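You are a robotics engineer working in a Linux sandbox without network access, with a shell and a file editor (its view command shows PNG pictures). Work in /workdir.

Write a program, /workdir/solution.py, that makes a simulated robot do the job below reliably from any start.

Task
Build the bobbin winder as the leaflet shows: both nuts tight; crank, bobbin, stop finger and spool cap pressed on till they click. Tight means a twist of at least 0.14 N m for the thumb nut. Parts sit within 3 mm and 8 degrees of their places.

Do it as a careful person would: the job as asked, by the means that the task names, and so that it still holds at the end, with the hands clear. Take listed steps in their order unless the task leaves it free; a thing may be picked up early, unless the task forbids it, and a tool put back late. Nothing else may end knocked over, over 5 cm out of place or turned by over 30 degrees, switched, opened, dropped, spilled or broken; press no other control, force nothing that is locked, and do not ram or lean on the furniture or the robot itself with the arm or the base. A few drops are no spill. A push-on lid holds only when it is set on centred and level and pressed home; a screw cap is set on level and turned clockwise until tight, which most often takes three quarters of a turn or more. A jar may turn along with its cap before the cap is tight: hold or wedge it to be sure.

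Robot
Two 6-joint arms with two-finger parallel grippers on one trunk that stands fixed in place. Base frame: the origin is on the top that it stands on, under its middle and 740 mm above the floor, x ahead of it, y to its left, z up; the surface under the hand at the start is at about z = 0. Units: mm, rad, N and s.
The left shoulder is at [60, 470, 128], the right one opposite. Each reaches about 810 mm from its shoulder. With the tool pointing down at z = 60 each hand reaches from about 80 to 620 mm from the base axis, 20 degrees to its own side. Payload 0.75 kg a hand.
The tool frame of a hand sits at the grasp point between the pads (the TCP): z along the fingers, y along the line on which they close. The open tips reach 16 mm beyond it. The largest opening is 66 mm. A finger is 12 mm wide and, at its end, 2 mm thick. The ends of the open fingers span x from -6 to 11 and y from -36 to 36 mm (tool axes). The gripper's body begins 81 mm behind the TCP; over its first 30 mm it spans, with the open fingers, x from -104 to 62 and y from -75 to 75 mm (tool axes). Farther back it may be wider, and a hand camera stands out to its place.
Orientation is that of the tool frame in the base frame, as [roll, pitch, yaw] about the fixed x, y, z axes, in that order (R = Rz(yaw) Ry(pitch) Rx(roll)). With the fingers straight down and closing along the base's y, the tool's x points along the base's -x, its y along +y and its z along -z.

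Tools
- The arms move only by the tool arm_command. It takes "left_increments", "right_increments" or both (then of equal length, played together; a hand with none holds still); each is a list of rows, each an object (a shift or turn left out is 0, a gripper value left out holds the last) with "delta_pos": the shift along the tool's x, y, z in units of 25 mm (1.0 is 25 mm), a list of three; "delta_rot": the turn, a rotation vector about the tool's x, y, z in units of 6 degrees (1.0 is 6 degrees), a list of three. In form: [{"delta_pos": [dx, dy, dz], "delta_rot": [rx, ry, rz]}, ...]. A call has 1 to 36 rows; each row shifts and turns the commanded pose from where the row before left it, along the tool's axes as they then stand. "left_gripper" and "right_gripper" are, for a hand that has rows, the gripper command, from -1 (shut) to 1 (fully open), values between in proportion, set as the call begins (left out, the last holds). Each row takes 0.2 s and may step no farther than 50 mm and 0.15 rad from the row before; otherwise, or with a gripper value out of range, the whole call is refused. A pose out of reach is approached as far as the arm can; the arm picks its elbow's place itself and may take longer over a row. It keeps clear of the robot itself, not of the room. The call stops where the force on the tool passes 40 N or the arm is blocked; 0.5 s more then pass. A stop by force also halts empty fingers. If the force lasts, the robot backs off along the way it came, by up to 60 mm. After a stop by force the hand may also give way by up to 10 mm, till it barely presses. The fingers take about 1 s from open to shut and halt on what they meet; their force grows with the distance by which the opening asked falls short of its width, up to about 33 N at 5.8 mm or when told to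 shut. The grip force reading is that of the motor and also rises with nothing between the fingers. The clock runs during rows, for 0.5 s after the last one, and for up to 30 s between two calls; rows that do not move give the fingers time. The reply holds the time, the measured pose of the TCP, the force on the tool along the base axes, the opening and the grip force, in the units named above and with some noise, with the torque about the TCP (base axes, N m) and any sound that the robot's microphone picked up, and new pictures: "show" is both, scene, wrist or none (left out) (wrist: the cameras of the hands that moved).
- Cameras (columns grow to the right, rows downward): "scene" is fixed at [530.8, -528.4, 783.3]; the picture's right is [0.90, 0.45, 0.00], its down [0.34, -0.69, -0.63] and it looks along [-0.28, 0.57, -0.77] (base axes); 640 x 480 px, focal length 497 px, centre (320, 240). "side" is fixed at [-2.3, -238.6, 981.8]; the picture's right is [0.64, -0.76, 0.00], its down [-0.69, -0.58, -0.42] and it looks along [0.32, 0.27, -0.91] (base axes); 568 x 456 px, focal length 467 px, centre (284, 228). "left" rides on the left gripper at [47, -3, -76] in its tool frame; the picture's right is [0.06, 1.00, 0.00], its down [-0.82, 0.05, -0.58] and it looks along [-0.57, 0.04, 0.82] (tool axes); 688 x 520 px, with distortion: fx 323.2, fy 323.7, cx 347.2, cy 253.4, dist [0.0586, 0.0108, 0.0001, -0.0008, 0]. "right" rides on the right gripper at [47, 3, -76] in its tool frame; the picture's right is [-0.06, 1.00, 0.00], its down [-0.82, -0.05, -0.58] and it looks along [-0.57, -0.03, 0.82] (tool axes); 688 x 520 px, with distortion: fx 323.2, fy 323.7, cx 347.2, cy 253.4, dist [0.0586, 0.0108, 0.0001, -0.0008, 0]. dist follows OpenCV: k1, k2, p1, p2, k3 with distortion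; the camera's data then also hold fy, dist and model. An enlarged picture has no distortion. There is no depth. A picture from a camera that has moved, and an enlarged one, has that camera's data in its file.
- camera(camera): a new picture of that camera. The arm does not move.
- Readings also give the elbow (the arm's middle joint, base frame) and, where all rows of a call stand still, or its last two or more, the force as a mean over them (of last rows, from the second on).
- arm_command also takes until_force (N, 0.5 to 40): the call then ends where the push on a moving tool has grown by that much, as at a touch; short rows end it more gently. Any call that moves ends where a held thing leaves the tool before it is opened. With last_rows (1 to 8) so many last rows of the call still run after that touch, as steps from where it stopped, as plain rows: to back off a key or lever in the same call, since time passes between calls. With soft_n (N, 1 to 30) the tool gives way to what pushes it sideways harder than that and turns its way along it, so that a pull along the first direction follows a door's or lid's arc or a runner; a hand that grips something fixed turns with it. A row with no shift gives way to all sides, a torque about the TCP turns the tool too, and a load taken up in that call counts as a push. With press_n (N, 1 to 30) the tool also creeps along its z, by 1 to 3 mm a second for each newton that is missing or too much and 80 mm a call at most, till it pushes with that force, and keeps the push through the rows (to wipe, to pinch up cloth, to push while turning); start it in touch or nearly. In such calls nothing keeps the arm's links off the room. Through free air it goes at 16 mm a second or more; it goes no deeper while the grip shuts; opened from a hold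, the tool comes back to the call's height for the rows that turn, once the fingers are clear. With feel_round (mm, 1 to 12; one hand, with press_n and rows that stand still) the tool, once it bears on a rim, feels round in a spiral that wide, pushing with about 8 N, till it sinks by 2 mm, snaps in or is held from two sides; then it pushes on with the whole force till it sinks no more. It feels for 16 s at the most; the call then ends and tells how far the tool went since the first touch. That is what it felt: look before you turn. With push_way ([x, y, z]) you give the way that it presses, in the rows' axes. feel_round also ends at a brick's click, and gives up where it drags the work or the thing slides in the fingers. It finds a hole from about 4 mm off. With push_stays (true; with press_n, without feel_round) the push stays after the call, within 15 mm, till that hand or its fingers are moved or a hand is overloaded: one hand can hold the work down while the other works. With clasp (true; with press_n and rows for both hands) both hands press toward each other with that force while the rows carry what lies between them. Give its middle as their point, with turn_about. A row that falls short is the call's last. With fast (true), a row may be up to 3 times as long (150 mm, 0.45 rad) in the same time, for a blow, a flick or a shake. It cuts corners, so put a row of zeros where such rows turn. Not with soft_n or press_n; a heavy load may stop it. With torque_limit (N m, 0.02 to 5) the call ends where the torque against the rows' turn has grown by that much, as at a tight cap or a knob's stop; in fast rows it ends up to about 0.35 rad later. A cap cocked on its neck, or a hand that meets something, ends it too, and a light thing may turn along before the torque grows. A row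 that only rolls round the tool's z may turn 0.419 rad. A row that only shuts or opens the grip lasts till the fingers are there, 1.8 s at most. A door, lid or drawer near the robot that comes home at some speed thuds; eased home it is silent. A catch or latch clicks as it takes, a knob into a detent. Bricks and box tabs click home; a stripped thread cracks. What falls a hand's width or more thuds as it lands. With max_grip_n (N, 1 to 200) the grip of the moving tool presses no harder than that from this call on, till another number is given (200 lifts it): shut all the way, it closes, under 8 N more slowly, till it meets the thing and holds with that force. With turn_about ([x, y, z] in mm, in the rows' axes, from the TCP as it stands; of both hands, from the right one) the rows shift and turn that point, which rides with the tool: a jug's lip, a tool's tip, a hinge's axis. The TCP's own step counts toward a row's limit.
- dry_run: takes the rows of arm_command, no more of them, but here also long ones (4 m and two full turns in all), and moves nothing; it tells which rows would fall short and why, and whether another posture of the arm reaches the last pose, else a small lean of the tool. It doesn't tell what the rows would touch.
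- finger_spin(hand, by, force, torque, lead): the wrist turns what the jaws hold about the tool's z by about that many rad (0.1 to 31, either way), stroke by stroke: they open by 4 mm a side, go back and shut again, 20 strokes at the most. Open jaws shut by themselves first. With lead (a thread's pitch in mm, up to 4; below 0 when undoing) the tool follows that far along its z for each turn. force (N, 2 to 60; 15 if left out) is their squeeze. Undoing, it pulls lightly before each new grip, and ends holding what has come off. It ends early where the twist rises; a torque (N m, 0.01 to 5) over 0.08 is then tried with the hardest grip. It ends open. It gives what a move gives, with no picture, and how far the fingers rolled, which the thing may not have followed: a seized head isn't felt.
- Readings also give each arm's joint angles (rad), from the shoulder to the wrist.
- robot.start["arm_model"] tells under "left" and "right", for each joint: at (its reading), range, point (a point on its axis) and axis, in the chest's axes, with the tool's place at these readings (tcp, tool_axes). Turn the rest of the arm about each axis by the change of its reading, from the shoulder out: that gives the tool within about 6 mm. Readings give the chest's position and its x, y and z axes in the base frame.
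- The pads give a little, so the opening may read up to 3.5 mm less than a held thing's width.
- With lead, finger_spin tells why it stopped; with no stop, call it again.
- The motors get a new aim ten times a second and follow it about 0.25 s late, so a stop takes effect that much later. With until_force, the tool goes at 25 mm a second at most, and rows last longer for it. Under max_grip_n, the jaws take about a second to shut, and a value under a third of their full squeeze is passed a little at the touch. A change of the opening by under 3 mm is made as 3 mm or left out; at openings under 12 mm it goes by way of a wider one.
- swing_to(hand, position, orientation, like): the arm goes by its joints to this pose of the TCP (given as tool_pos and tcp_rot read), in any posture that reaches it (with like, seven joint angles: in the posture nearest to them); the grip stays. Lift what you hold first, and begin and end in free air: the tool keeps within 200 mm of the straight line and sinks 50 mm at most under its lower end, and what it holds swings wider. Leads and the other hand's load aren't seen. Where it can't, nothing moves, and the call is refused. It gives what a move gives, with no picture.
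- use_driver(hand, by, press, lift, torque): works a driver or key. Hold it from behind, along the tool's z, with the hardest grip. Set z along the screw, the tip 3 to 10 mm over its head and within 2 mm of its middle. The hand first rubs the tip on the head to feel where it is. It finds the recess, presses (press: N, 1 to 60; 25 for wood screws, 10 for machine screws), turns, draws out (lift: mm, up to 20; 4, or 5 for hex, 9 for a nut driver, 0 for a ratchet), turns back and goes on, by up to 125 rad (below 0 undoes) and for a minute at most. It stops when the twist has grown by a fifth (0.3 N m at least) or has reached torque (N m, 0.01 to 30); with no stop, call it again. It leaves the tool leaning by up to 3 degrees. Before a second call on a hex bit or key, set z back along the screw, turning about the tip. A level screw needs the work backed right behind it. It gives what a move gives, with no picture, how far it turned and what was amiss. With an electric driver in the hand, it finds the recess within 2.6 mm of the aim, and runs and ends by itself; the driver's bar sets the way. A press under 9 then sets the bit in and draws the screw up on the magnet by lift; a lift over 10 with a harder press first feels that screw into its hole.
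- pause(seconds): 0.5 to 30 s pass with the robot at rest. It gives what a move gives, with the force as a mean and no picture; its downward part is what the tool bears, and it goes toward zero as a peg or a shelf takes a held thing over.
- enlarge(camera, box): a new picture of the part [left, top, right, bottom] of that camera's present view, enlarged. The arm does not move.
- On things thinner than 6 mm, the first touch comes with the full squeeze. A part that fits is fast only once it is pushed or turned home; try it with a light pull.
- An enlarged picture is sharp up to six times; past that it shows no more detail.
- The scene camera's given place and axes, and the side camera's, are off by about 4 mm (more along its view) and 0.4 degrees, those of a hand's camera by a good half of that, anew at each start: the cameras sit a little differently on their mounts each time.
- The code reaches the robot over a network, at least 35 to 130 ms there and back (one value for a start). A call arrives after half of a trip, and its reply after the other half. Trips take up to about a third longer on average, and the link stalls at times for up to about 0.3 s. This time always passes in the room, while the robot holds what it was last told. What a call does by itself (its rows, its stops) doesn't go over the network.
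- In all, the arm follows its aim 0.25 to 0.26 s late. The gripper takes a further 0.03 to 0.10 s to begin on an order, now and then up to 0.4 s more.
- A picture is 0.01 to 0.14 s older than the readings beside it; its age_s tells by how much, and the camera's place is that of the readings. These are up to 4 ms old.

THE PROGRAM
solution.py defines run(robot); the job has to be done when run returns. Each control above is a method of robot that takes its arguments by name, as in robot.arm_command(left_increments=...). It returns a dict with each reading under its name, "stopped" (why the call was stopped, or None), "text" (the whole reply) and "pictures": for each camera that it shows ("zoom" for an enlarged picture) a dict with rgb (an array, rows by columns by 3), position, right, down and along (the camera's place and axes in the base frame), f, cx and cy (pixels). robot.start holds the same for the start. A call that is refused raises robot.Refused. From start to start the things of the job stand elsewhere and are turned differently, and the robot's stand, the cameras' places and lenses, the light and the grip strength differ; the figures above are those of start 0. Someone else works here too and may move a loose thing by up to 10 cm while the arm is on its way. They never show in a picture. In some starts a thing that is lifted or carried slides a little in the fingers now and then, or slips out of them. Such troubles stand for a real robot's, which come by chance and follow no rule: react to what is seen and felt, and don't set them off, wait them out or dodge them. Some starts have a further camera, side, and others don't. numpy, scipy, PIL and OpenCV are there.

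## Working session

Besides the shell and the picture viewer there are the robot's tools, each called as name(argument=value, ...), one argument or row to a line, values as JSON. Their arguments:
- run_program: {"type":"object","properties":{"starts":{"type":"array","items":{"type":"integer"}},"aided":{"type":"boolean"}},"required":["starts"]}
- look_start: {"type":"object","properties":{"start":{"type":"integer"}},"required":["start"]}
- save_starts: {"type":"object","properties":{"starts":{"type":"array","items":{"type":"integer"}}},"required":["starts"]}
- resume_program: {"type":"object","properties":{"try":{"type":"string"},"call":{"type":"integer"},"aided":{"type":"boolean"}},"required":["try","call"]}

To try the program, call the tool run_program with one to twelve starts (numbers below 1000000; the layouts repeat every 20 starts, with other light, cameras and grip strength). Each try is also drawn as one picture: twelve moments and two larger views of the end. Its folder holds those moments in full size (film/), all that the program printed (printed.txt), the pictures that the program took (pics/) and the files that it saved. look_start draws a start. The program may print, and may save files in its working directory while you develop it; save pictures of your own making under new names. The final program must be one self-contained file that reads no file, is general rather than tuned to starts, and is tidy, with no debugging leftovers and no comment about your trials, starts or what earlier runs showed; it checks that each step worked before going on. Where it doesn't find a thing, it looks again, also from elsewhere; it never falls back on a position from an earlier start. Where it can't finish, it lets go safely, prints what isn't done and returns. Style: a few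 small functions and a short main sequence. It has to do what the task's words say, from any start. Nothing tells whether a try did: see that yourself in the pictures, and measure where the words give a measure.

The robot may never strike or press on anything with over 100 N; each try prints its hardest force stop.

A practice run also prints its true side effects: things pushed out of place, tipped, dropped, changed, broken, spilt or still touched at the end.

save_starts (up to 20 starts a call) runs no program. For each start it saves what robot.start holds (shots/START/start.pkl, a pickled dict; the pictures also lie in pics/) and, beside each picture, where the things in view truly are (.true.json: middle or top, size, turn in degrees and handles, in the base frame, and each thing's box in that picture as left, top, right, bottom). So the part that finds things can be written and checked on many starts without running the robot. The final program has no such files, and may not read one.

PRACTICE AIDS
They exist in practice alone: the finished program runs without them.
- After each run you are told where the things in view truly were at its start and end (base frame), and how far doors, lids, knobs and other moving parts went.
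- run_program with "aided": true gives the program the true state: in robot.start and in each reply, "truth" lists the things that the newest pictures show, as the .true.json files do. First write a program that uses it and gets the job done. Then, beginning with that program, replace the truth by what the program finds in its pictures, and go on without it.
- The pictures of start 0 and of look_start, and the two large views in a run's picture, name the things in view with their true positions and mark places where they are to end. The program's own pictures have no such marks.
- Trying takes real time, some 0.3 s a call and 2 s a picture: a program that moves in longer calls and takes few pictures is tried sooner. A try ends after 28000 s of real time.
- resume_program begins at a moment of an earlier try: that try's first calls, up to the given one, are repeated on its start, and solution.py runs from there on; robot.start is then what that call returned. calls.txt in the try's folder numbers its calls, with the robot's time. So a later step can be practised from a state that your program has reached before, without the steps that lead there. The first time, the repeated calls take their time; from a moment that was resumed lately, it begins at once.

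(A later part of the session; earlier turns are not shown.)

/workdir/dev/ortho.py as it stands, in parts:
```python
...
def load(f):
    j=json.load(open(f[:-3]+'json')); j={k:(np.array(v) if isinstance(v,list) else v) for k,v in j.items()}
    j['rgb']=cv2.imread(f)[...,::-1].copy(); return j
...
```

```bash
cd /workdir; cat src/80_work.py
```

```text
# ------------------------------------------------------------------ measuring closely


class Bench:
    """The robot, and what is known of the things on the table."""

    def __init__(self, robot):
        self.robot, self.arms = robot, [Arm(robot, side) for side in ("right", "left")]
        self.parts, self.base, self.leaflet = kit(), None, None
        plate, guide, pin, felt = (self.parts[k] for k in (4, 10, 11, 12))
        self.rests = [Rest("bridge rest", PLATE_REST, (plate, 0, 12)),
                      Rest("pin rest", PIN_REST, (pin, 52.3, 8), (guide, 0, 8), (felt, -52.3, 18))]

    def things(self, *without):
        """Everything that stands in the way, as pairs of shape and pose."""
        parts = [(part.shape, self.base @ part.seat if part.fitted else part.T)
                 for part in self.parts if part not in without and (part.fitted or part.T is not None)]
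        rests = [(rest.shape, rest.T) for rest in self.rests if rest.T is not None]
        return [(FIXTURES, np.eye(4)), (LEAFLET, self.leaflet), (BASE, self.base), *rests, *parts]


def around(part, T, margin):
    return np.vstack([apply(T, part.points) + (x, y, 0) for x in (-margin, margin) for y in (-margin, margin)])


def spun(part, T):
    """The poses that a part at T may take by rolling between the pads."""
    yaws = np.linspace(-0.6, 0.6, 31) if part.shape in (CRANK, STOP) else [0]
    return [nudged(T, np.r_[0, 0, 0, yaw * T[:3, 2]], apply(T, part.hold.point)) for yaw in yaws]


def sight_part(bench, arm, part):
    """Measures closely where a part lies under the hand."""
    view = arm.zoom(arm.look(), around(part, part.T, 12))
    others = [thing for thing in bench.things(part)[3:] if norm(thing[1][:2, 3] - part.T[:2, 3]) < 70]

    def edges(view, T):
        return view.edges(part.shape, T, 0.5, others)

    is_round = not part.yaws and not part.lying
    turns = [0] if is_round else np.linspace(-3, 3, 7) / norm(part.points, axis=1).max()
    guesses = [nudged(part.T, np.r_[0, 0, z, 0, 0, turn]) for z in (-3, 0, 3) for turn in turns]
    T, score = best_match([view], edges, guesses, 12)
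    free = leeway(2, 3 if part.lying else (0.5, 0.5, 3 * bool(part.yaws)))
    fit = fit_edges([view], edges, T, free, (1, 0.5, 0.25, 0.12))
    log('  seen', bench.robot.n, gap(fit.T, part.T) * DEG, 'score %.2f share %.2f' % (score, fit.share)); save(f'{bench.robot.n:04d}_seen', view, [edges(view, fit.T)[::2]]); rec('seen', part.name, view, fit.T)  #dev
    if score < 0.35 or fit.share < 0.5:
        part.lose(part.T[:3, 3])
        if part.rest:
            part.rest.place(None)
        raise Trouble(f"the {part.name} is not where it was")
    part.T = fit.T


def sight_held(arm, part, wide):
    """Measures the part's pose in the hand afresh: it may have slid or swung between the pads."""
    T, axes, pinch = arm.hand @ part.held, arm.hand[:3, :3], apply(arm.hand, TIP - (0, 0, 5))
    view = arm.zoom(wide, around(part, T, 2 + 5 * bool(part.yaws)))

    def edges(view, T):
        return view.edges(part.shape, T, 0.4)

    T = best_match([view], edges, spun(part, T), 1.5 * (part.shape in (CRANK, STOP)), 0.5)[0]
    swings = [nudged(T, np.r_[x * axes[:, 0], turn * axes[:, 1]], pinch)
              for x in (-3, 0, 3) for turn in np.linspace(-0.24, 0.24, 9)]
    free = np.kron(np.eye(2), axes) @ leeway((1, 0.5, 0.7), 1.5 if part.yaws else (0.5, 1.5, 0))
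    kept, slid = (fit_edges([view], edges, guess, free, (1, 0.5, 0.25, 0.12), pinch)
                  for guess in (T, best_match([view], edges, swings, 7, 0.6, axes.T[1:])[0]))
    fit = slid if slid.share > kept.share + 0.03 else kept
    log('  held', arm.robot.n, gap(inv(arm.hand) @ fit.T, part.held) * DEG, 'tilt %.1f share %.2f %.2f' % (tilt_of(fit.T) * 57.3, kept.share, slid.share), 'pinch', apply(inv(arm.hand) @ fit.T, part.hold.point)); save(f'{arm.robot.n:04d}_held', view, [edges(view, fit.T)[::2]]); rec('held', part.name, view, fit.T, hand=arm.hand, guess=T)  #dev
    part.held = inv(arm.hand) @ fit.T


def base_edges(bench, *hiding):
    """The edges of the base and what is fitted to it, as a function of view and pose."""
    shapes = [(BASE, np.eye(4))] + [(part.shape, part.seat) for part in bench.parts if part.fitted]

    def edges(view, T):
        placed = [(shape, T @ seat) for shape, seat in shapes]
        solid = [*hiding, (BASE[1:], placed[0][1])] + placed[1:]
        return np.vstack([view.edges(shape, at, 0.7, [s for s in solid if s[1] is not at])
                          for shape, at in placed])
    return edges


def sight_base(bench, arm, wide, spot, *hiding):
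    """The base's pose as this hand's camera sees it round a spot in the base's frame."""
    spot, edges = apply(bench.base, spot), base_edges(bench, *hiding)
    box = np.array([(x, y, z) for x in (-32, 32) for y in (-32, 32) for z in (-25, 0)])
    view = arm.zoom(wide, spot + box)
    fit = fit_edges([view, wide], edges, bench.base, leeway(3, 0.5), (2, 1, 0.5, 0.25, 0.15), spot)
    if fit.share < 0.58:
        turns = [nudged(bench.base, np.r_[0, 0, 0, 0, 0, turn], spot) for turn in np.linspace(-0.1, 0.1, 9)]
        guess = best_match([wide], edges, turns, 16, 1)[0]
        fit = max(fit, fit_edges([view, wide], edges, guess, leeway(3, 0.5), (1, 0.5, 0.25, 0.15), spot),
                  key=lambda fit: fit.share)
    log('  base', bench.robot.n, np.r_[apply(fit.T @ inv(bench.base), spot) - spot, gap(fit.T, bench.base)[3:]] * DEG, 'share %.2f' % fit.share); save(f'{bench.robot.n:04d}_base', view, [edges(view, fit.T)[::2]])  #dev
    if fit.share < 0.45:
        raise Trouble("the base is not where it was")
    shift = spot - apply(fit.T @ inv(bench.base), spot)
    bench.base = nudged(bench.base, np.r_[-shift[:2], 0, 0, 0, wrap(yaw_of(fit.T) - yaw_of(bench.base))], spot)
    return fit.T, view


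def sight_mate(bench, part, base, view, *hiding):
    """How far the tip of a loose shaft or pin that the part goes on stands off its place."""
    below = [other for other in bench.parts if other.fitted and norm((other.seat - part.seat)[:2, 3]) < 1]
    mate = max(below, key=lambda other: other.top, default=None)
    if mate is None:
        return np.eye(4)
    T = base @ mate.seat

    def edges(view, at):
        rows = view.edges(mate.shape, at, 0.2, hiding)
        return rows[rows[:, 2] > T[2, 3] + mate.points[:, 2].max() - 10]

    guess = best_match([view], edges, [T], 4 if mate.shape is PIN else 1, 0.25)[0]
    fit = fit_edges([view], edges, guess, leeway((1, 1, 0.1)), (0.5, 0.25, 0.12))
    log('  mate', mate.name, gap(fit.T, T)[:3], 'share %.2f' % fit.share); save(f'{bench.robot.n:04d}_mate', view, [edges(view, fit.T)[::2]])  #dev
    return fit.T @ inv(T) if fit.share > 0.5 else np.eye(4)


def sight_seated(bench, arm, part):
    """Looks at a part that was let go on its mate. Gives its seat and its step from there."""
    wide = arm.look()
    base = sight_base(bench, arm, wide, part.seat[:3, 3], (part.shape, bench.base @ part.seat))[0]
    seat = base @ part.seat
    view = arm.zoom(wide, np.vstack([around(part, lifted(seat, z), 4 + 3 * bool(part.yaws)) for z in (0, min(part.lead, 25))]))
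    others = [(BASE[1:], base)] + [(other.shape, base @ other.seat) for other in bench.parts if other.fitted]

    def edges(view, T):
        return view.edges(part.shape, T, 0.4, others)

    guesses = [lifted(T, z) for T in spun(part, seat) for z in np.arange(-1, part.lead + 2, 0.7)]
    guess, score = best_match([view], edges, guesses, 0.8)
    free = leeway((0.5, 0.5, 2), (1, 1, 4 * bool(part.yaws)))
    fit = fit_edges([view], edges, guess, free, (1, 0.5, 0.25, 0.12))
    log('  inspect', bench.robot.n, gap(fit.T, seat) * DEG, 'score %.2f share %.2f' % (score, fit.share)); save(f'{bench.robot.n:04d}_insp', view, [edges(view, fit.T)[::2]]); part.shape is NUT or rec('insp', part.name, view, fit.T, seat=seat)  #dev
    return seat, gap(fit.T, seat) if score > 0.3 and fit.share > 0.45 else None

# ------------------------------------------------------------------ taking and putting


def pick(bench, part, plan):
    """Takes a part up."""
    arm, width = plan.arm, part.hold.width
    make_way(bench, arm)
    arm.grip(opening(width))
    tips = apply(part.T @ plan.grasp, TIP)[2]
    rise = max(apply(part.T, part.points)[:, 2].max() - tips + 12, 30)
    travel(arm, lifted(part.T @ plan.grasp, rise), bench.things())
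    sight_part(bench, arm, part)
    T = part.T @ plan.grasp
    arm.go(lifted(T, rise - 6), lifted(T, 14), pace=8)
    arm.hover(T, TIP, 6, 0.9)
    arm.sink(T[2, 3], firmest=3)
    arm.rest()
    if norm(arm.tips - apply(T, TIP)) > 6:
        raise Trouble(f"the fingers did not get to the {part.name}")
    arm.grip(0, part.force)
    log('  grasp', gap(arm.hand, T) * DEG, 'width', arm.width)  #dev
    if not holding(arm, part):
        raise Trouble(f"the fingers missed the {part.name}")
    held = inv(arm.hand) @ part.T
    part.held, part.rest = pose((0, -apply(held @ plan.grasp, TIP)[1], 0)) @ held, None
    arm.rise(22, 5)


def holding(arm, part):
    return -4 < arm.width - part.hold.width < 1.5


def in_hand(part):
    return part.held is not None and not part.free and holding(part.arm, part)


def set_down(bench, part, plan):
    """Puts the held part on the free place that the plan names."""
    arm, width = plan.arm, part.hold.width
    travel(arm, lifted(plan.goal @ inv(part.held), 25), bench.things(part), apply(part.held, part.points))
    sight_held(arm, part, arm.look())
    T = plan.goal @ inv(part.held)
    arm.hover(T, TIP, 6, 2)
    arm.sink(T[2, 3] - 5, firmest=3.5)
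    log('  set down', gap(arm.hand @ part.held, plan.goal) * DEG, arm.force)  #dev
    placed = pose(gap(arm.hand @ part.held, plan.goal)[:3] * (1, 1, 0)) @ plan.goal
    arm.rest()
    arm.grip(opening(width))
    part.T, part.held, part.moves = placed, None, part.moves + 1


def line_up(bench, part, plan):
    """Carries the part to where the camera sees both it and its seat, then over the seat. Gives
    the hand's pose with the part seated."""
    arm, things, load = plan.arm, bench.things(part), apply(part.held, part.points)
    T = lifted(bench.base @ plan.goal @ inv(part.held), part.lead + 12)
    aside = min(norm(part.points[:, :2], axis=1).max(), 27) + 8
    beside = pose(-aside * unit(T[:3, 0] * (1, 1, 0))) @ T
    points = apply(beside, np.vstack([load, hand_cloud(arm.width)]))
    beside = within_reach(arm, lifted(beside, max(Relief(things, 6).depth(points) + 8, 0)))
    travel(arm, beside, things, load)
    wide = arm.look()
    sight_held(arm, part, wide)
    hiding = part.shape, arm.hand @ part.held
    base, view = sight_base(bench, arm, wide, (*part.seat[:2, 3], part.entry), hiding)
    seated = sight_mate(bench, part, base, view, hiding) @ base @ plan.goal @ inv(part.held)
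    arm.go(lifted(seated, max(beside[2, 3] - seated[2, 3], part.lead + 14)), pace=8)
    return seated


def engage(arm, part, seated, feel):
    """Starts the part on its mate, if asked feeling for it, and tells whether it went on."""
    entry, foot = lifted(seated, part.lead), part.held[:3, 3]
    def st(tag): log('  ', tag, arm.robot.n, np.r_[apply(arm.hand, foot) - apply(entry, foot), gap(arm.hand, entry)[3:]] * DEG, 'F', arm.force, 'w', arm.width)  #dev
    engage.st = st  #dev
    arm.hover(entry, foot, 5, 0.45)
    went = arm.sink(entry[2, 3] - 4.5, 1.8)
    st('engage %s' % went)  #dev
    if feel and not went:
        arm.send([arm.aim], may_stop=True, press_n=5, feel_round=3, push_way=(-arm.hand[2, :3]).tolist())
        went = arm.hand[2, 3] < entry[2, 3] - 2.7
        st('felt %s' % went)  #dev
    return went


def put_on(bench, part, plan):
    """Gets the held part onto its mate, down as far as it goes, and lets it go."""
    arm = plan.arm
    arm.clicked = False
    for attempt in range(6):
        seated = line_up(bench, part, plan)
        if engage(arm, part, seated, attempt >= 2):
            break
        arm.rise(14, 4)
        arm.sync()
    else:
        raise Trouble(f"the {part.name} would not go on")
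    if part.shape is NUT:
        arm.rest()
        arm.roll(WIND - arm.wrist, 0.2, torque_limit=0.05)
    else:
        arm.go(lifted(seated, -1), pace=4, free=False)
        engage.st('down lead %.1f' % part.lead)  #dev
    arm.rest()
    arm.grip(part.width + 6 if part.shape is NUT else opening(part.width))
    part.free = True

# ------------------------------------------------------------------ making fast


def straddle(arm, T, point):
    """Brings the hand down, turned as it is, till one of its points is at the origin of T."""
    goal = pose(T[:3, 3] - apply(arm.hand, point)) @ arm.hand
    arm.go(lifted(goal, max(arm.hand[2, 3] - goal[2, 3], 14)), lifted(goal, 14), pace=8)
    arm.hover(goal, point, 5, 0.7)
    arm.sink(goal[2, 3], firmest=3)


def grip_nut(arm, part, T, offset, force):
    """Takes hold of the nut at T, with its axis so far off the middle of the pads."""
    level = hand_at((0, 0, 0), yaw_of(arm.hand) + np.pi)
    arm.go(pose(arm.hand[:3, 3], level[:3, :3]))
    straddle(arm, lifted(T, 5.7), TIP - (offset, 0, 0))
    arm.grip(0, force)
    if not holding(arm, part):
        raise Trouble("the fingers missed the nut")
    arm.rest()


def tighten(arm):
    """Turns slowly on till the pads slip, and gives the twist that it reached."""
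    twists = []
    for _ in range(6):
        arm.roll(0.07, 0.025)
        twists.append(arm.twist)
    log('   tighten', arm.robot.n, twists, arm.width)  #dev
    arm.roll(-0.015)
    return sorted(twists)[-2]


def back_off(arm, part, width):
    """Lets go of a part on its mate and rises to where the camera sees it."""
    if abs(arm.width - part.width) < 3:
        arm.grip(width)
    arm.rise(part.top + 27 - arm.tips[2])
    if arm.width < part.width:
        arm.grip(width)


def screw_down(bench, arm, part):
    """Runs a nut down by strokes of the wrist and tightens it. Tells whether it is on its stud."""
    stopped, proofs = False, 0
    for _ in range(24):
        back_off(arm, part, part.width + 6)
        arm.roll((0 if stopped else -WIND) - arm.wrist)
        arm.sync()
        seat, step = sight_seated(bench, arm, part)
        if step is None or proofs >= 2 and step[2] < 3:
            return step is not None
        low, T = step[2] < 2.7, lifted(seat, max(step[2] - 1, 0))
        if stopped and low:
            grip_nut(arm, part, T, 0, 200)
            twist = tighten(arm)
            proofs, stopped = proofs + sum(twist > level for level in TIGHT), twist > 0.13
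        else:
            grip_nut(arm, part, T, 1.7, 15)
            stopped = arm.roll(WIND - arm.wrist, 0.2, torque_limit=0.05 if low else 0.1) and step[2] < 3.4
            log('   stroke', arm.robot.n, apply(arm.hand, (1.0, 0, 16.2)) - T[:3, 3], 'q6 %.2f' % arm.wrist, arm.force, arm.twist, arm.width, stopped)  #dev
    raise Failure(f"the {part.name} did not get tight")


def turn_back(arm, part, T, angle):
    """Turns a part that sits askew on its mate."""
    straddle(arm, lifted(T, part.pinch - 3), TIP)
    arm.grip(0, 15)
    arm.go(nudged(arm.hand, np.r_[0, 0, 0, -angle * UP], T[:3, 3]), free=False)
    log('   turned back', arm.robot.n, angle * 57.3, arm.width, arm.twist)  #dev
    arm.rest()


def push_home(arm, part, T):
    """Presses the part at T down with the tips of the half shut fingers."""
    width, top = part.face
    arm.grip(width)
    straddle(arm, lifted(T, top), TIP + (np.clip(-30 * arm.hand[2, 0], -4, 4), 0, 0))
    arm.press(36 if part.clicks else 12)
    arm.rest()


def press_down(bench, arm, part):
    """Sees a part home on its mate. Tells whether it is on there at all."""
    for _ in range(7):
        back_off(arm, part, opening(part.width))
        arm.sync()
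        seat, step = sight_seated(bench, arm, part)
        if step is None:
            return False
        T = lifted(seat, max(step[2], 0))
        if part.shape in (CRANK, STOP) and abs(step[5]) > (0.12 if arm.clicked else 0.07):
            turn_back(arm, part, T, step[5])
        elif step[2] > 2.2 or part.clicks and not arm.clicked:
            push_home(arm, part, T)
        else:
            return True
    raise Failure(f"the {part.name} did not go home")

# ------------------------------------------------------------------ the job


def fetch(bench, part):
    """Takes the part to its mate, or to a place from which it can be taken there."""
    find(bench, part)
    plan = choose_plan(bench, part)
    log('PLAN', part.name, plan.arm.side, bench.robot.n, 'seated' if plan.seated else plan.goal[:3, 3], 'yaw %.0f %.0f lean %.0f' % ((yaw_of(part.T @ plan.grasp) * 57.3 + 180) % 360, (yaw_of(plan.goal @ plan.grasp) * 57.3 + 180) % 360, 180 - tilt_of(plan.grasp) * 57.3))  #dev
    part.arm, part.free = plan.arm, False
    pick(bench, part, plan)
    (put_on if plan.seated else set_down)(bench, part, plan)


def put_away(bench, part):
    """Stands a part that the hand still holds on the table."""
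    part.arm.rise(25, 4)
    part.arm.sync()
    plan = standing_plan(bench, part, part.arm, inv(part.held), Room(bench, part))
    if plan is None:
        raise Failure(f"there is no place to put the {part.name} down")
    set_down(bench, part, plan)


def follow_up(bench, part):
    """Sees to a part that the hand has let go, missed or lost."""
    arm, tips = part.arm, part.arm.tips
    arm.rest()
    if part.held is not None and norm((bench.base @ part.seat @ inv(part.held) @ pose(TIP))[:2, 3] - tips[:2]) < 40:
        part.fitted = (screw_down if part.shape is NUT else press_down)(bench, arm, part)
    if not part.fitted:
        arm.grip(max(arm.width, opening(part.width)))
        arm.rise(40)
        if part.held is not None:
            part.lose(tips)
    part.arm = part.held = None


def build_in(bench, part):
    """Brings a part to its place and makes it fast there, starting anew after any trouble."""
    for _ in range(24):
        try:
            if part.arm is None:
                fetch(bench, part)
            elif in_hand(part):
                put_away(bench, part)
            else:
                follow_up(bench, part)
        except Trouble as trouble:
            print(f"{part.name}: {trouble}")
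            part.setbacks += 1
            log('TROUBLE', bench.robot.n, trouble, part.arm and (part.arm.tips, part.arm.width))  #dev
        if part.fitted:
            return
    raise Failure(f"the {part.name} could not be fitted")


def withdraw(bench, arm):
    """Lets go of what the hand holds and takes it clear of the work."""
    for part in bench.parts:
        if part.arm is arm and in_hand(part):
            put_away(bench, part)
    if not arm.parked:
        arm.rest()
        arm.grip(min(arm.width + 10, 66))
        arm.rise(40)
        park(arm, UNKNOWN if bench.base is None else bench.things() + UNKNOWN)


def build(bench):
    if bench.base is not None: return [build_in(bench, part) or checkpoint(bench, str(k)) for k, part in enumerate(bench.parts) if not part.fitted]  #dev
    for arm in bench.arms:
        park(arm)
    bench.base, bench.leaflet = calibrate(bench.arms)
    survey(bench)
    checkpoint(bench, 'found')  #dev
    for part in bench.parts:
        build_in(bench, part)
        checkpoint(bench, str(bench.parts.index(part)))  #dev


def attempt(step, bench, *arguments):
    try:
        step(bench, *arguments)
    except (Trouble, Failure, bench.robot.Refused) as reason:
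        print("Stopped:", reason)
        log('FAILED', bench.robot.n, reason)  #dev


def run(robot):
    robot = Counted(robot)  #dev
    bench = Bench(robot)
    bench = resumed(robot) or bench  #dev
    attempt(build, bench)
    for arm in bench.arms:
        attempt(withdraw, bench, arm)
    left = [part.name for part in bench.parts if not part.fitted]
    print("Not fitted: " + ", ".join(left) if left else "The bobbin winder is built.")
    log('END', robot.clock)  #dev
```

```bash
cd /workdir; cat dev/seg.py dev/hooks.py
```

```text
"""seg.py run part-index [from] [to]: the log lines of one part"""
import sys,re,glob
d=glob.glob(f'/workdir/runs/*_start{sys.argv[1]}')if '_' not in sys.argv[1] else ['/workdir/runs/'+sys.argv[1]]
L=open(sorted(d)[-1]+'/log.txt').read().split('\n'); k=int(sys.argv[2]); cps=[i for i,l in enumerate(L) if l.startswith('CHECKPOINT')]
tag=lambda i:L[i].split()[1]
a=next((i for i in cps if tag(i)==('found' if k==0 else str(k-1))),0) if k>=0 else 0; b=next((i for i in cps if tag(i)==(str(k) if k>=0 else 'found')),len(L))
out=[re.sub(r' +',' ',re.sub(r'/ \w+ joints allow.*?\]|arm_command \| clock: |; the commanded pose.*','',l)).replace('[ ','[')[:170] for l in L[a:b+1]]
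print('\n'.join(out[int(sys.argv[3]) if sys.argv[3:] else 0:int(sys.argv[4]) if sys.argv[4:] else None]))
# dev only: call counting, tracing, checkpoints
import pickle, time, os, sys
np.set_printoptions(precision=2, suppress=True, linewidth=220)
DEG=np.array([1,1,1,57.3,57.3,57.3])
class Counted:
    def __init__(s,robot,n=0): s.__dict__.update(r=robot,n=n,start=robot.start,Refused=robot.Refused,truth={},clock=0); s.keep(robot.start)
    def keep(s,out):
        for t in out.get('truth',[]): s.truth[t['name']]=t
        s.clock=out.get('clock',s.clock)
    def __getattr__(s,k):
        f=getattr(s.r,k)
        def g(**kw):
            s.n+=1; out=f(**kw); s.keep(out)
            with open('trace.txt','a') as tf: print(s.n,k,{a:(len(b) if a.endswith('ments') else b) for a,b in kw.items() if a not in('position','orientation','like','box')},*[x for h in('left','right') if h+'_increments' in kw or kw.get('hand')==h for x in(out[h+'_tool_pos'],out[h+'_joint angles'],out[h+'_ft_force'],out[h+'_ft_torque'],out[h+'_width'])],file=tf)
            if out.get('stopped') or k in('finger_spin',) or 'hear' in out.get('text','') or 'sound' in out.get('text',''): log('   call',s.n,k,'|',' / '.join(l for l in out['text'].split('\n') if not l.startswith(('left_','right_','chest'))))
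            return out
        return g
def log(*a):
    with open('log.txt','a') as f: print(*a,file=f)
def overlay(view,rowsets,scale=1,box=None,gamma=.8):
    im=(255*np.clip(view.rgb/190,0,1)**gamma).astype(np.uint8)[...,::-1].copy()
    im[view.blind,0]=np.minimum(im[view.blind,0].astype(int)+40,255)
    for rows,col in zip(rowsets,[(255,0,255),(0,255,255),(255,255,0),(0,0,255)]*9):
        for p in view.pixels(rows[:,:3]): cv2.circle(im,tuple((p*16).astype(int)),11,col,-1,cv2.LINE_AA,4)
    return im
def checkpoint(b,tag,**extra):
    b.extra=extra
    import types; m=sys.modules['devmod']=types.ModuleType('devmod')
    for k,v in list(globals().items()):
        if isinstance(v,type) and v.__module__ in(__name__,'devmod'): v.__module__='devmod'; setattr(m,k,v)
    r=b.robot
    for o in(b,*b.arms): o.robot=None
    for a in b.arms: a.reply={k:v for k,v in a.reply.items() if k!='pictures'}
    pickle.dump((b,r.n),open(f'cp_{tag}.pkl','wb')); log('CHECKPOINT',tag,r.n,'clock',r.clock,time.strftime('%X'),'cpu %.0f'%time.process_time())
    for o in(b,*b.arms): o.robot=r
def restore(robot,path):
    class U(pickle.Unpickler):
        def find_class(s,m,n): return globals()[n] if m=='devmod' else super().find_class(m,n)
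    b,n=U(open(path,'rb')).load(); r=robot; r.n=n
    for o in(b,*b.arms): o.robot=r
    for p,new in zip(b.parts,kit()): p.__dict__.update({k:v for k,v in new.__dict__.items() if k not in('T','fitted','moves','rest','last','arm','held','free','hold','setbacks') or not hasattr(p,k)})
    for x,sh in zip(b.rests,(PLATE_REST,PIN_REST)): x.shape=sh
    for a in b.arms: a.spin=np.sign(a.axes[5]@a.tool[:3,2])
    return b
def save(name,view,rowsets): cv2.imwrite(f'{name}.jpg',overlay(view,rowsets))
def rec(tag,name,view,T,**k):
    d=dict(view.__dict__); d['rgb']=cv2.imencode('.png',np.clip(d['rgb']*.8,0,255).astype(np.uint8))[1]; d['blind']=np.packbits(d['blind']); d['grains']={}
    pickle.dump((tag,name,d,T,k),open('rec.pkl','ab'))
def truth_pose(t):
    c=np.array(t['centre']); T=upright(c[0],c[1],t['foot_top_z'][0],np.radians(t['yaw']))
    if t['name']=='stop finger': T=T@upright(0,8.5,0,-np.pi/2)
    if t['name']=='crank': T=upright(*c[:2],0,np.radians(t['yaw']))@(pose((-15.5,14.5,9),(np.pi/2,0,0)) if t['tilt']>45 else pose((-15.5,0,0)))
    return T
JL=[]; SIGHTS=[]
VERBOSE=0
def resumed(robot):
    log('START',time.strftime('%X'))
    path=open('/workdir/dev/resume.txt').read().strip()
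    return restore(robot,path) if path and robot.start['clock']>0 else None
```

```bash
cd /workdir; python3 dev/seg.py 48 5 | head -70; cat runs/033_start48/printed.txt | head -30
```

```text
CHECKPOINT 4 265 clock 416.6 10:03:17 cpu 86
PLAN thumb nut right 265 [180. -220. 0.] yaw 30 90 lean 5
 seen 272 [-1.5 0.92 1.26 -0.11 -0.01 -0. ] score 0.82 share 0.83
TROUBLE 277 the fingers did not get to the thumb nut (array([211.74, -391.13, 60.4 ]), 32.8)
PLAN thumb nut right 280 [180. -220. 0.] yaw 30 120 lean 5
 seen 285 [0.06 -0.2 0.4 -0.02 0.07 0. ] score 0.83 share 0.81
TROUBLE 291 the fingers did not get to the thumb nut (array([202.99, -394.31, 80.97]), 32.8)
PLAN thumb nut right 294 [180. -220. 0.] yaw 45 75 lean 5
 seen 299 [0.07 0.49 0.06 0.05 -0.09 -0. ] score 0.83 share 0.79
TROUBLE 305 the fingers did not get to the thumb nut (array([217.67, -387.72, 115.37]), 32.8)
PLAN thumb nut right 308 [180. -220. 0.] yaw 15 105 lean 5
 seen 314 [0.07 -0.37 -0.03 -0.12 -0.11 -0. ] score 0.82 share 0.82
TROUBLE 320 the fingers did not get to the thumb nut (array([213.93, -387.16, 108.45]), 32.8)
PLAN thumb nut right 323 [180. -220. 0.] yaw 45 75 lean 5
 seen 328 [0.09 0.05 -0.22 0.03 -0.24 -0. ] score 0.84 share 0.80
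TROUBLE 334 the fingers did not get to the thumb nut (array([224.29, -385.61, 127.01]), 32.8)
PLAN thumb nut right 337 [180. -220. 0.] yaw 45 105 lean 5
 seen 342 [0.22 0.35 -0.15 0.17 -0.28 0. ] score 0.84 share 0.77
TROUBLE 348 the fingers did not get to the thumb nut (array([224.6 , -382.38, 106.91]), 32.8)
PLAN thumb nut right 351 [180. -220. 0.] yaw 15 135 lean 5
 seen 356 [-0.32 -0.22 0.19 -0.22 0.21 -0. ] score 0.84 share 0.83
TROUBLE 362 the fingers did not get to the thumb nut (array([215.29, -383.31, 101.57]), 32.8)
PLAN thumb nut right 365 [180. -220. 0.] yaw 45 75 lean 5
 seen 370 [0.29 -0.17 -0.04 -0.06 -0.41 -0. ] score 0.83 share 0.76
TROUBLE 376 the fingers did not get to the thumb nut (array([232.01, -378.18, 121.49]), 32.8)
PLAN thumb nut right 379 [180. -220. 0.] yaw 30 150 lean 5
 seen 384 [-0.1 0.4 -0.13 -0.02 -0.23 -0. ] score 0.84 share 0.80
TROUBLE 390 the fingers did not get to the thumb nut (array([225.51, -386.59, 103.15]), 32.8)
PLAN thumb nut right 393 [180. -220. 0.] yaw 30 330 lean 5
 seen 398 [-0.01 -0.28 0.12 -0.01 0.29 0. ] score 0.83 share 0.81
TROUBLE 404 the fingers did not get to the thumb nut (array([227.96, -383.02, 118.38]), 32.8)
PLAN thumb nut right 407 [180. -220. 0.] yaw 15 105 lean 5
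 seen 412 [0.12 0. -0.19 0.12 -0.1 -0. ] score 0.87 share 0.85
TROUBLE 418 the fingers did not get to the thumb nut (array([233.35, -379.06, 105.28]), 32.8)
PLAN thumb nut right 421 [180. -220. 0.] yaw 45 105 lean 5
 seen 426 [0.43 -0.08 0.42 0.01 0.02 -0. ] score 0.87 share 0.68
TROUBLE 433 the fingers did not get to the thumb nut (array([234.74, -384.26, 92.15]), 32.8)
FAILED 436 the thumb nut could not be fitted
END 671.6

thumb nut: the fingers did not get to the thumb nut
thumb nut: the fingers did not get to the thumb nut
thumb nut: the fingers did not get to the thumb nut
thumb nut: the fingers did not get to the thumb nut
thumb nut: the fingers did not get to the thumb nut
thumb nut: the fingers did not get to the thumb nut
thumb nut: the fingers did not get to the thumb nut
thumb nut: the fingers did not get to the thumb nut
thumb nut: the fingers did not get to the thumb nut
thumb nut: the fingers did not get to the thumb nut
thumb nut: the fingers did not get to the thumb nut
thumb nut: the fingers did not get to the thumb nut
Stopped: the thumb nut could not be fitted
Not fitted: thumb nut, thumb nut, bobbin, crank, stop finger, thread guide, spool pin, felt pad, thread spool, spool cap
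```

```bash
cd /workdir; sed -n 264,292p runs/033_start48/trace.txt | cut -c1-260; python3 dev/seg.py 51 7 | head -40
```

```text
264 enlarge {'camera': 'left'}
265 enlarge {'camera': 'left'}
266 swing_to {'hand': 'left'} [112.0, -90.3, 98.4] [1.45, 0.822, 0.0, 0.717, 0.079, 1.59, -0.065] [-0.5, 1.9, -2.1] [-0.13, -0.06, 0.04] 39.0
267 arm_command {'left_increments': 22} [293.7, 373.9, 191.1] [0.328, -0.333, 0.0, 2.04, 0.08, 1.45, 0.387] [0.9, -1.5, -6.7] [-0.13, -0.24, 0.05] 39.0
268 swing_to {'hand': 'right'} [294.8, -383.5, 185.1] [0.323, -0.328, 0.0, 2.054, 0.037, 1.445, 0.349] [8.1, 1.7, 3.3] [-0.11, 0.29, 0.03] 28.8
269 arm_command {'right_increments': 1, 'max_grip_n': 200, 'right_gripper': 0.0} [294.9, -384.0, 185.1] [0.323, -0.328, 0.0, 2.054, 0.035, 1.445, 0.349] [0.2, -0.8, 1.0] [0.09, 0.0, -0.01] 32.8
270 arm_command {'right_increments': 9} [175.7, -411.4, 55.4] [0.428, -0.539, 0.0, 2.681, 0.03, 1.1, -0.061] [5.7, 1.7, 1.8] [-0.06, 0.25, -0.02] 32.8
271 arm_command {'right_increments': 1, 'show': 'wrist'} [177.2, -409.6, 56.7] [0.436, -0.541, 0.0, 2.676, 0.03, 1.1, -0.063] [-1.7, -2.7, -1.9] [-0.01, 0.24, -0.01] 32.8
272 enlarge {'camera': 'right'}
273 arm_command {'right_increments': 5} [173.0, -408.1, 50.3] [0.45, -0.527, 0.0, 2.695, 0.037, 1.077, -0.037] [-0.4, -2.3, 3.2] [-0.06, 0.28, -0.03] 32.8
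274 arm_command {'right_increments': 6} [179.2, -407.0, 44.6] [0.449, -0.555, 0.0, 2.728, 0.03, 0.993, -0.056] [-0.3, -0.3, 4.7] [-0.13, 0.13, 0.03] 32.8
275 arm_command {'right_increments': 1} [191.0, -401.1, 57.0] [0.45, -0.6, 0.0, 2.707, 0.03, 0.984, -0.052] [0.3, 0.0, -3.8] [-0.05, 0.29, -0.04] 32.8
276 arm_command {'right_increments': 5} [193.3, -398.8, 60.9] [0.457, -0.618, 0.0, 2.702, 0.03, 0.984, -0.045] [-4.0, -3.2, 0.1] [-0.07, 0.13, -0.02] 32.8
277 arm_command {'right_increments': 1} [203.2, -394.0, 74.2] [0.461, -0.66, 0.0, 2.677, 0.026, 0.983, -0.04] [0.7, -1.4, -3.7] [-0.08, 0.27, -0.01] 32.8
278 arm_command {'right_increments': 1} [213.0, -389.5, 88.4] [0.457, -0.693, 0.0, 2.649, 0.028, 0.979, -0.045] [0.0, 1.6, -4.1] [-0.14, 0.22, 0.01] 32.8
279 arm_command {'right_increments': 1, 'max_grip_n': 200, 'right_gripper': 0.0} [214.1, -389.1, 89.6] [0.457, -0.695, 0.0, 2.646, 0.028, 0.979, -0.045] [0.1, 1.1, -4.7] [-0.07, 0.09, 0.01] 32.8
280 arm_command {'right_increments': 8} [215.9, -387.8, 147.4] [0.456, -0.78, 0.0, 2.491, 0.028, 1.189, -0.04] [1.6, 1.8, -5.3] [0.09, -0.24, -0.05] 32.8
281 swing_to {'hand': 'right'} [215.3, -387.1, 147.2] [0.461, -0.782, 0.0, 2.492, 0.028, 1.189, -0.035] [3.0, -0.5, 4.2] [-0.18, 0.23, 0.01] 32.8
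282 arm_command {'right_increments': 1, 'max_grip_n': 200, 'right_gripper': 0.0} [215.1, -387.1, 147.0] [0.461, -0.782, 0.0, 2.492, 0.028, 1.189, -0.035] [2.2, -0.2, 4.0] [-0.16, 0.23, 0.05] 32.8
283 arm_command {'right_increments': 11} [174.3, -407.5, 61.8] [0.45, -0.592, 0.0, 2.683, 0.037, 1.114, -0.059] [-1.3, 0.0, 5.0] [-0.15, 0.26, 0.0] 32.8
284 arm_command {'right_increments': 1, 'show': 'wrist'} [179.0, -405.0, 68.5] [0.454, -0.625, 0.0, 2.674, 0.035, 1.112, -0.054] [0.9, -0.6, -4.3] [-0.05, 0.16, -0.03] 32.8
285 enlarge {'camera': 'right'}
286 arm_command {'right_increments': 7} [174.9, -408.1, 59.0] [0.454, -0.597, 0.0, 2.697, 0.031, 1.089, -0.054] [0.7, -0.6, 5.4] [-0.1, 0.28, 0.01] 32.8
287 arm_command {'right_increments': 6} [178.6, -405.1, 49.2] [0.464, -0.586, 0.0, 2.728, 0.028, 1.007, -0.042] [-0.5, -0.5, 5.3] [-0.18, 0.22, 0.04] 32.8
288 arm_command {'right_increments': 2} [193.5, -396.5, 68.3] [0.469, -0.661, 0.0, 2.698, 0.031, 0.998, -0.04] [0.9, 0.7, -4.2] [-0.09, 0.25, 0.01] 32.8
289 arm_command {'right_increments': 5} [180.6, -403.2, 68.5] [0.469, -0.67, 0.0, 2.697, 0.028, 1.075, -0.038] [0.7, 0.6, -3.8] [0.05, -0.27, 0.02] 32.8
290 arm_command {'right_increments': 5} [183.2, -402.4, 75.1] [0.463, -0.712, 0.0, 2.695, 0.031, 1.079, -0.049] [-2.3, -2.8, -2.2] [0.09, -0.23, 0.01] 32.8
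291 arm_command {'right_increments': 1} [194.0, -396.9, 94.4] [0.461, -0.778, 0.0, 2.663, 0.033, 1.08, -0.051] [-0.1, 0.1, -3.9] [-0.02, 0.23, 0.02] 32.8
292 arm_command {'right_increments': 1} [205.2, -392.8, 114.5] [0.454, -0.836, 0.0, 2.63, 0.031, 1.07, -0.051] [0.5, 0.7, -2.4] [-0.12, 0.2, 0.02] 32.8
CHECKPOINT 6 680 clock 1055.9 10:20:17 cpu 112
PLAN bobbin left 680 seated yaw 330 285 lean -0
 seen 687 [1.86 -2.3 -1.26 -0.25 -0.72 -0. ] score 0.70 share 0.80
TROUBLE 693 the fingers did not get to the bobbin (array([142.46, 309.32, 81.34]), 32.2)
PLAN bobbin left 696 seated yaw 330 255 lean -0
 seen 701 [0.24 -0.06 -0.23 -0.23 -0.3 -0. ] score 0.60 share 0.81
TROUBLE 707 the fingers did not get to the bobbin (array([138.08, 306.93, 101.45]), 32.2)
PLAN bobbin left 710 seated yaw 255 270 lean -0
 seen 716 [-1.44 -1.23 0.07 -0.54 0.59 -0. ] score 0.70 share 0.82
TROUBLE 721 the fingers did not get to the bobbin (array([124.42, 328.8 , 15.39]), 32.2)
PLAN bobbin left 724 seated yaw 255 255 lean -0
 seen 729 [-0.24 -0. 0.03 -0.16 0.27 -0. ] score 0.71 share 0.83
TROUBLE 734 the fingers did not get to the bobbin (array([128.84, 318.34, 32.46]), 32.2)
PLAN bobbin left 737 seated yaw 225 255 lean -0
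 seen 742 [-0.04 -0.29 -0.21 0.07 0.24 -0. ] score 0.77 share 0.80
TROUBLE 748 the fingers did not get to the bobbin (array([141.33, 297.26, 102.48]), 32.2)
PLAN bobbin left 751 seated yaw 345 270 lean -0
 seen 757 [1.28 1.69 0.22 0.36 -0.73 0. ] score 0.63 share 0.80
TROUBLE 763 the fingers did not get to the bobbin (array([126.75, 296.02, 122.36]), 32.2)
PLAN bobbin left 766 seated yaw 270 270 lean -0
 seen 772 [-0.64 -1.3 -0.09 -0.34 0.2 -0. ] score 0.70 share 0.81
TROUBLE 789 the fingers did not get to the bobbin (array([132.33, 323.02, 44.24]), 32.2)
PLAN bobbin left 792 seated yaw 210 285 lean -0
 seen 797 [-0.78 -0.4 -0.75 0.02 0.39 0. ] score 0.79 share 0.78
TROUBLE 803 the fingers did not get to the bobbin (array([143.5 , 303.16, 129.48]), 32.2)
PLAN bobbin left 806 seated yaw 270 270 lean -0
 seen 812 [0.77 0.3 0.75 -0.16 -0.16 -0. ] score 0.70 share 0.82
 grasp [0.1 -2.22 6.5 -0.96 -0.77 0.8 ] width 19.5
 held 835 [-0.16 -0.06 -0.51 -0.28 -0.4 0. ] tilt 2.6 share 0.84 0.69 pinch [5.24 -0.01 17.06]
 base 836 [0.06 -1.49 0.04 -0.13 0.35 -0.31] share 0.75
 mate spindle [-0.64 0.2 0.01] share 0.79
 engage True 852 [0.42 1.39 -3.79 0.98 0.18 0.37] F [-2.1 10.9 15.7] w 18.9
 down lead 13.0 853 [2.06 -5.35 -12.21 -1.29 -0.59 -1.29] F [-0.2 2.2 22. ] w 19.2
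 base 860 [-0.28 -0.16 -0.26 -0.23 0.5 -0.03] share 0.73
 inspect 861 [0.24 0.2 13.9 0.03 0.44 -0. ] score 0.34 share 0.45
FAILED 995 the bobbin was not found
END 1534.8
```

```bash
cd /workdir; sed -n 268,280p runs/033_start48/calls.txt | cut -c1-400; ls runs/033_start48 | head -50; grep -h "fell short\|short\|joints allow" runs/03*/log.txt | cut -c1-300 | head
```

```text
268 425.1 s swing_to
269 426.5 s arm_command
270 429.1 s arm_command
271 429.9 s arm_command
272 430.0 s enlarge
273 431.5 s arm_command
274 433.3 s arm_command
275 434.1 s arm_command
276 435.6 s arm_command
277 436.4 s arm_command
278 437.2 s arm_command
279 438.0 s arm_command
280 440.2 s arm_command
0102_seen.jpg
0114_held.jpg
0115_base.jpg
0128_base.jpg
0129_insp.jpg
0136_seen.jpg
0146_held.jpg
0147_base.jpg
0159_base.jpg
0160_insp.jpg
0165_seen.jpg
0175_held.jpg
0176_base.jpg
0176_mate.jpg
0188_base.jpg
0189_insp.jpg
0196_seen.jpg
0206_held.jpg
0207_base.jpg
0220_base.jpg
0221_insp.jpg
0228_seen.jpg
0239_held.jpg
0240_base.jpg
0264_base.jpg
0265_insp.jpg
0272_seen.jpg
0285_seen.jpg
0299_seen.jpg
0314_seen.jpg
0328_seen.jpg
0342_seen.jpg
0356_seen.jpg
0370_seen.jpg
0384_seen.jpg
0398_seen.jpg
0412_seen.jpg
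0426_seen.jpg
calls.txt
cp_0.pkl
cp_1.pkl
cp_2.pkl
cp_3.pkl
cp_4.pkl
cp_found.pkl
film
film.png
log.txt
pics
printed.txt
   call 327 arm_command | clock: 493.2 / right joints allow a turn about the tool's z of: [4.712, -1.222] / stopped in row 7 (right hand): the torque grew by the amount asked; the commanded pose is now the measured one
   call 448 arm_command | clock: 696.1 / right joints allow a turn about the tool's z of: [4.712, -1.396] / stopped in row 6 (right hand): the torque grew by the amount asked; the commanded pose is now the measured one
   call 520 arm_command | clock: 793.9 / right joints allow a turn about the tool's z of: [5.236, -0.873] / stopped in row 3 (right hand): the torque grew by the amount asked; the commanded pose is now the measured one
   call 607 arm_command | clock: 933.9 / right joints allow a turn about the tool's z of: [4.887, -1.047] / stopped in row 5 (right hand): the torque grew by the amount asked; the commanded pose is now the measured one
   call 630 arm_command | clock: 962.8 / right joints allow a turn about the tool's z of: [1.396, -4.712] / stopped in row 8 (right hand): the torque grew by the amount asked; the commanded pose is now the measured one
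   call 722 arm_command | clock: 1109.5 / right joints allow a turn about the tool's z of: [4.712, -1.222] / stopped in row 6 (right hand): the torque grew by the amount asked; the commanded pose is now the measured one
   call 747 arm_command | clock: 1138.9 / right joints allow a turn about the tool's z of: [2.443, -3.665] / stopped in row 3 (right hand): the torque grew by the amount asked; the commanded pose is now the measured one
   call 831 arm_command | clock: 1249.1 / left joints allow a turn about the tool's z of: [2.967, -2.967] / heard: snap
   call 866 arm_command | clock: 1303.0 / right joints allow a turn about the tool's z of: [5.76, -0.175] / stopped in row 5 (right hand): the held thing left the tool; the commanded pose is now the measured one
   call 944 arm_command | clock: 1415.1 / right joints allow a turn about the tool's z of: [3.316, -2.618] / heard: snap
```

```bash
cd /workdir; cat dev/lib.py dev/fake.py; python3 - <<'E'
import pickle,numpy as np
np.set_printoptions(precision=3,suppress=True)
s=pickle.load(open('shots/0/start.pkl','rb'))
m=s['arm_model']['right']
for k,v in m.items(): print(k,np.array(v))
E
```

```text
import glob as _g, sys, pickle, os, time
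for _f in sorted(_g.glob('/workdir/src/*.py')): exec(compile(open(_f).read(),_f,'exec'))
np.set_printoptions(precision=2, suppress=True, linewidth=200)
DEG=np.array([1,1,1,57.3,57.3,57.3])
def overlay(view,rowsets,scale=1,box=None,gamma=.8):
    im=(255*np.clip(view.rgb/190,0,1)**gamma).astype(np.uint8)[...,::-1].copy()
    im[view.blind,0]=np.minimum(im[view.blind,0].astype(int)+50,255)
    o=np.zeros(2)
    if box is not None: im=im[max(box[1],0):box[3],max(box[0],0):box[2]]; o=np.maximum(box[:2],0)
    im=cv2.resize(im,None,fx=scale,fy=scale,interpolation=cv2.INTER_CUBIC)
    for rows,col in zip(rowsets,[(255,0,255),(0,255,255),(255,255,0),(0,0,255)]*9):
        for p in view.pixels(rows[:,:3]): cv2.circle(im,tuple((((p-o+.5)*scale-.5)*16).astype(int)),11,col,-1,cv2.LINE_AA,4)
    return im

def log(*a): print(*a)
def rec(*a,**k): pass
def save(*a,**k): pass
JL=[]; SIGHTS=[]
def recs(f):
    with open(f,'rb') as h:
        while True:
            try: tag,name,d,T,k=pickle.load(h)
            except EOFError: return
            v=View.__new__(View); v.__dict__.update(d)
            if v.rgb.ndim<3: v.rgb=cv2.imdecode(v.rgb,1).astype(np.float32)/.8; v.blind=np.unpackbits(v.blind)[:v.size.prod()].reshape(v.size[::-1])>0
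            v.rgb=v.rgb.astype(np.float32); yield tag,name,v,T,k
TRUTH=pickle.load(open('/workdir/dev/truth20.pkl','rb'))
def load_cp(path):
    class U(pickle.Unpickler):
        def find_class(s,m,n): return globals()[n] if m=='devmod' else super().find_class(m,n)
    b=U(open(path,'rb')).load()[0]
    for p,new in zip(b.parts,kit()): p.__dict__.update({k:v for k,v in new.__dict__.items() if k not in('T','fitted','moves','rest')})
    for r,sh in zip(b.rests,(PLATE_REST,PIN_REST)): r.shape=sh
    for a in b.arms: a.spin=np.sign(a.axes[5]@a.tool[:3,2])
    return b
def sheet(tiles,cols,w=172,out='/tmp/m.png',labels=None):
    h=w*520//688; tiles=[cv2.resize(t,(w,h),interpolation=cv2.INTER_AREA) for t in tiles]
    for t,l in zip(tiles,labels or []): cv2.putText(t,str(l),(2,11),0,.38,(255,0,255),1)
    while len(tiles)%cols: tiles.append(tiles[0]*0)
    cv2.imwrite(out,np.vstack([np.hstack(tiles[i:i+cols]) for i in range(0,len(tiles),cols)]))
VERBOSE=0
"""Smoke test: runs solution.py's code on a kinematic stand-in with the pictures' results made up."""
exec(open('dev/lib.py').read())
exec(open('dev/hooks.py').read().split('def log')[0])
import builtins
def checkpoint(*a,**k): pass
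class Fake:
    Refused=KeyError
    def __init__(s,b): s.start=pickle.load(open('shots/0/start.pkl','rb')); s.b=b; s.T={a.side:inv(a.root)@a.chain(a.read)[0] for a in b.arms}; s.w=dict(left=66,right=66); s.q={a.side:a.read for a in b.arms}; s.n=0; s.clock=0; s.text=''
    def out(s,stopped=None):
        s.n+=1; o=dict(stopped=stopped,text=s.text,pictures=dict(s.start['pictures'])); s.text=''
        for a in s.b.arms:
            T=s.T[a.side]; s.q[a.side]=a.solve(a.root@T,s.q[a.side])
            o.update({a.side+k:v for k,v in{'_width':s.w[a.side],'_ft_force':[0,0,0],'_ft_torque':[0,0,.3],'_tcp_rot':Rotation.from_matrix(T[:3,:3]).as_euler('xyz'),'_tool_pos':T[:3,3],'_joint angles':np.insert(s.q[a.side],2,0)}.items()})
        return o
    def arm_command(s,**k):
        for a in s.b.arms:
            for r in k.get(a.side+'_increments',[]):
                s.T[a.side]=s.T[a.side]@pose(np.array(r.get('delta_pos',(0,0,0)))*25,np.array(r['delta_rot'])*np.radians(6)); s.q[a.side]=a.solve(a.root@s.T[a.side],s.q[a.side]); s.clock+=.2
            if a.side+'_gripper' in k:
                s.w[a.side]=(k[a.side+'_gripper']+1)*33
                if s.w[a.side]<1: s.w[a.side]=next((p.hold.width-1 for p in s.b.parts if p.arm is a),0)
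        s.clock+=.5
        return s.out('torque' if 'torque_limit' in k else None)
    def swing_to(s,hand,position,orientation,like): s.T[hand]=pose(position,Rotation.from_euler('xyz',orientation).as_matrix()); return s.out()
Arm.lag=lambda s,q,way: np.zeros(6)
Arm.look=lambda s: s.rest()
_press=Arm.press
def press(s,f): s.clicked=True
Arm.press=press
def sight_part(*a): pass
def sight_held(*a): pass
def sight_base(b,*a): return b.base,None
def sight_mate(*a): return np.eye(4)
def sight_seated(b,arm,p): return b.base@p.seat,np.zeros(6)
def log(*a):
    if a[0] in('TROUBLE',) or a[0]=='PLAN' and (not isinstance(a[4],str) or not a[5].endswith(('lean 0','lean -0'))): print('   ',*a)
exec('def truth_pose'+open('dev/hooks.py').read().split('def truth_pose')[1].split('JL=')[0])
LAY=pickle.load(open('dev/layouts.pkl','rb'))
def layout(k):
    b=load_cp('runs/030_start3%d/cp_cal.pkl'%(k%10)); b.robot=Fake(b); b.base,b.leaflet=LAY[k]; tr=list(TRUTH[k])
    for p in b.parts:
        t=next(t for t in tr if t['name']==p.name); tr.remove(t); p.T=truth_pose(t); p.arm=p.held=p.last=None
    g,pin=b.parts[10],b.parts[11]; d=pin.T[:3,3]-g.T[:3,3]; g.T=upright(*g.T[:3,3],np.arctan2(d[1],d[0]))
    b.rests[0].T=b.parts[4].T@pose((0,0,-12)); b.rests[1].T=g.T@pose((0,0,-8))
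    for a in b.arms: a.robot=b.robot; a.aim=a.read
    return b
if __name__=='__main__':
  for k in map(int,sys.argv[1:]):
    b=layout(k); t=time.time(); print('layout',k,b.base[:2,3])
    try:
        for p in b.parts: build_in(b,p)
    except Failure as e: print('FAIL',e)
    try: [withdraw(b,a) for a in b.arms]
    except Trouble as e: print('WITHDRAW',e)
    print('  calls',b.robot.n,'clock %.0f'%b.robot.clock,'cpu %.0f'%(time.time()-t),flush=True)
at [1.055 0.33  0.    0.97  0.001 1.855 1.054]
range [[-3.054  3.054]
 [-1.815  1.222]
 [ 0.     0.   ]
 [ 0.035  3.107]
 [-3.054  3.054]
 [-1.833  2.199]
 [-3.054  3.054]]
point [[  60.  -470.   -48. ]
 [  60.  -470.     0. ]
 [  60.  -470.     0. ]
 [ 135.7 -336.4  264.5]
 [ 230.7 -168.7  318. ]
 [ 278.2  -84.9  344.8]
 [ 277.4  -86.   240. ]]
axis [[ 0.     0.     1.   ]
 [-0.87   0.493  0.   ]
 [ 0.     0.     0.   ]
 [-0.87   0.493  0.   ]
 [ 0.475  0.838  0.267]
 [-0.87   0.493  0.001]
 [-0.007 -0.011 -1.   ]]
slides [False False False False False False False]
tcp [276.7 -87.  145. ]
tool_axes [[-1.    -0.001  0.007]
 [-0.001  1.    -0.011]
 [-0.007 -0.011 -1.   ]]
```

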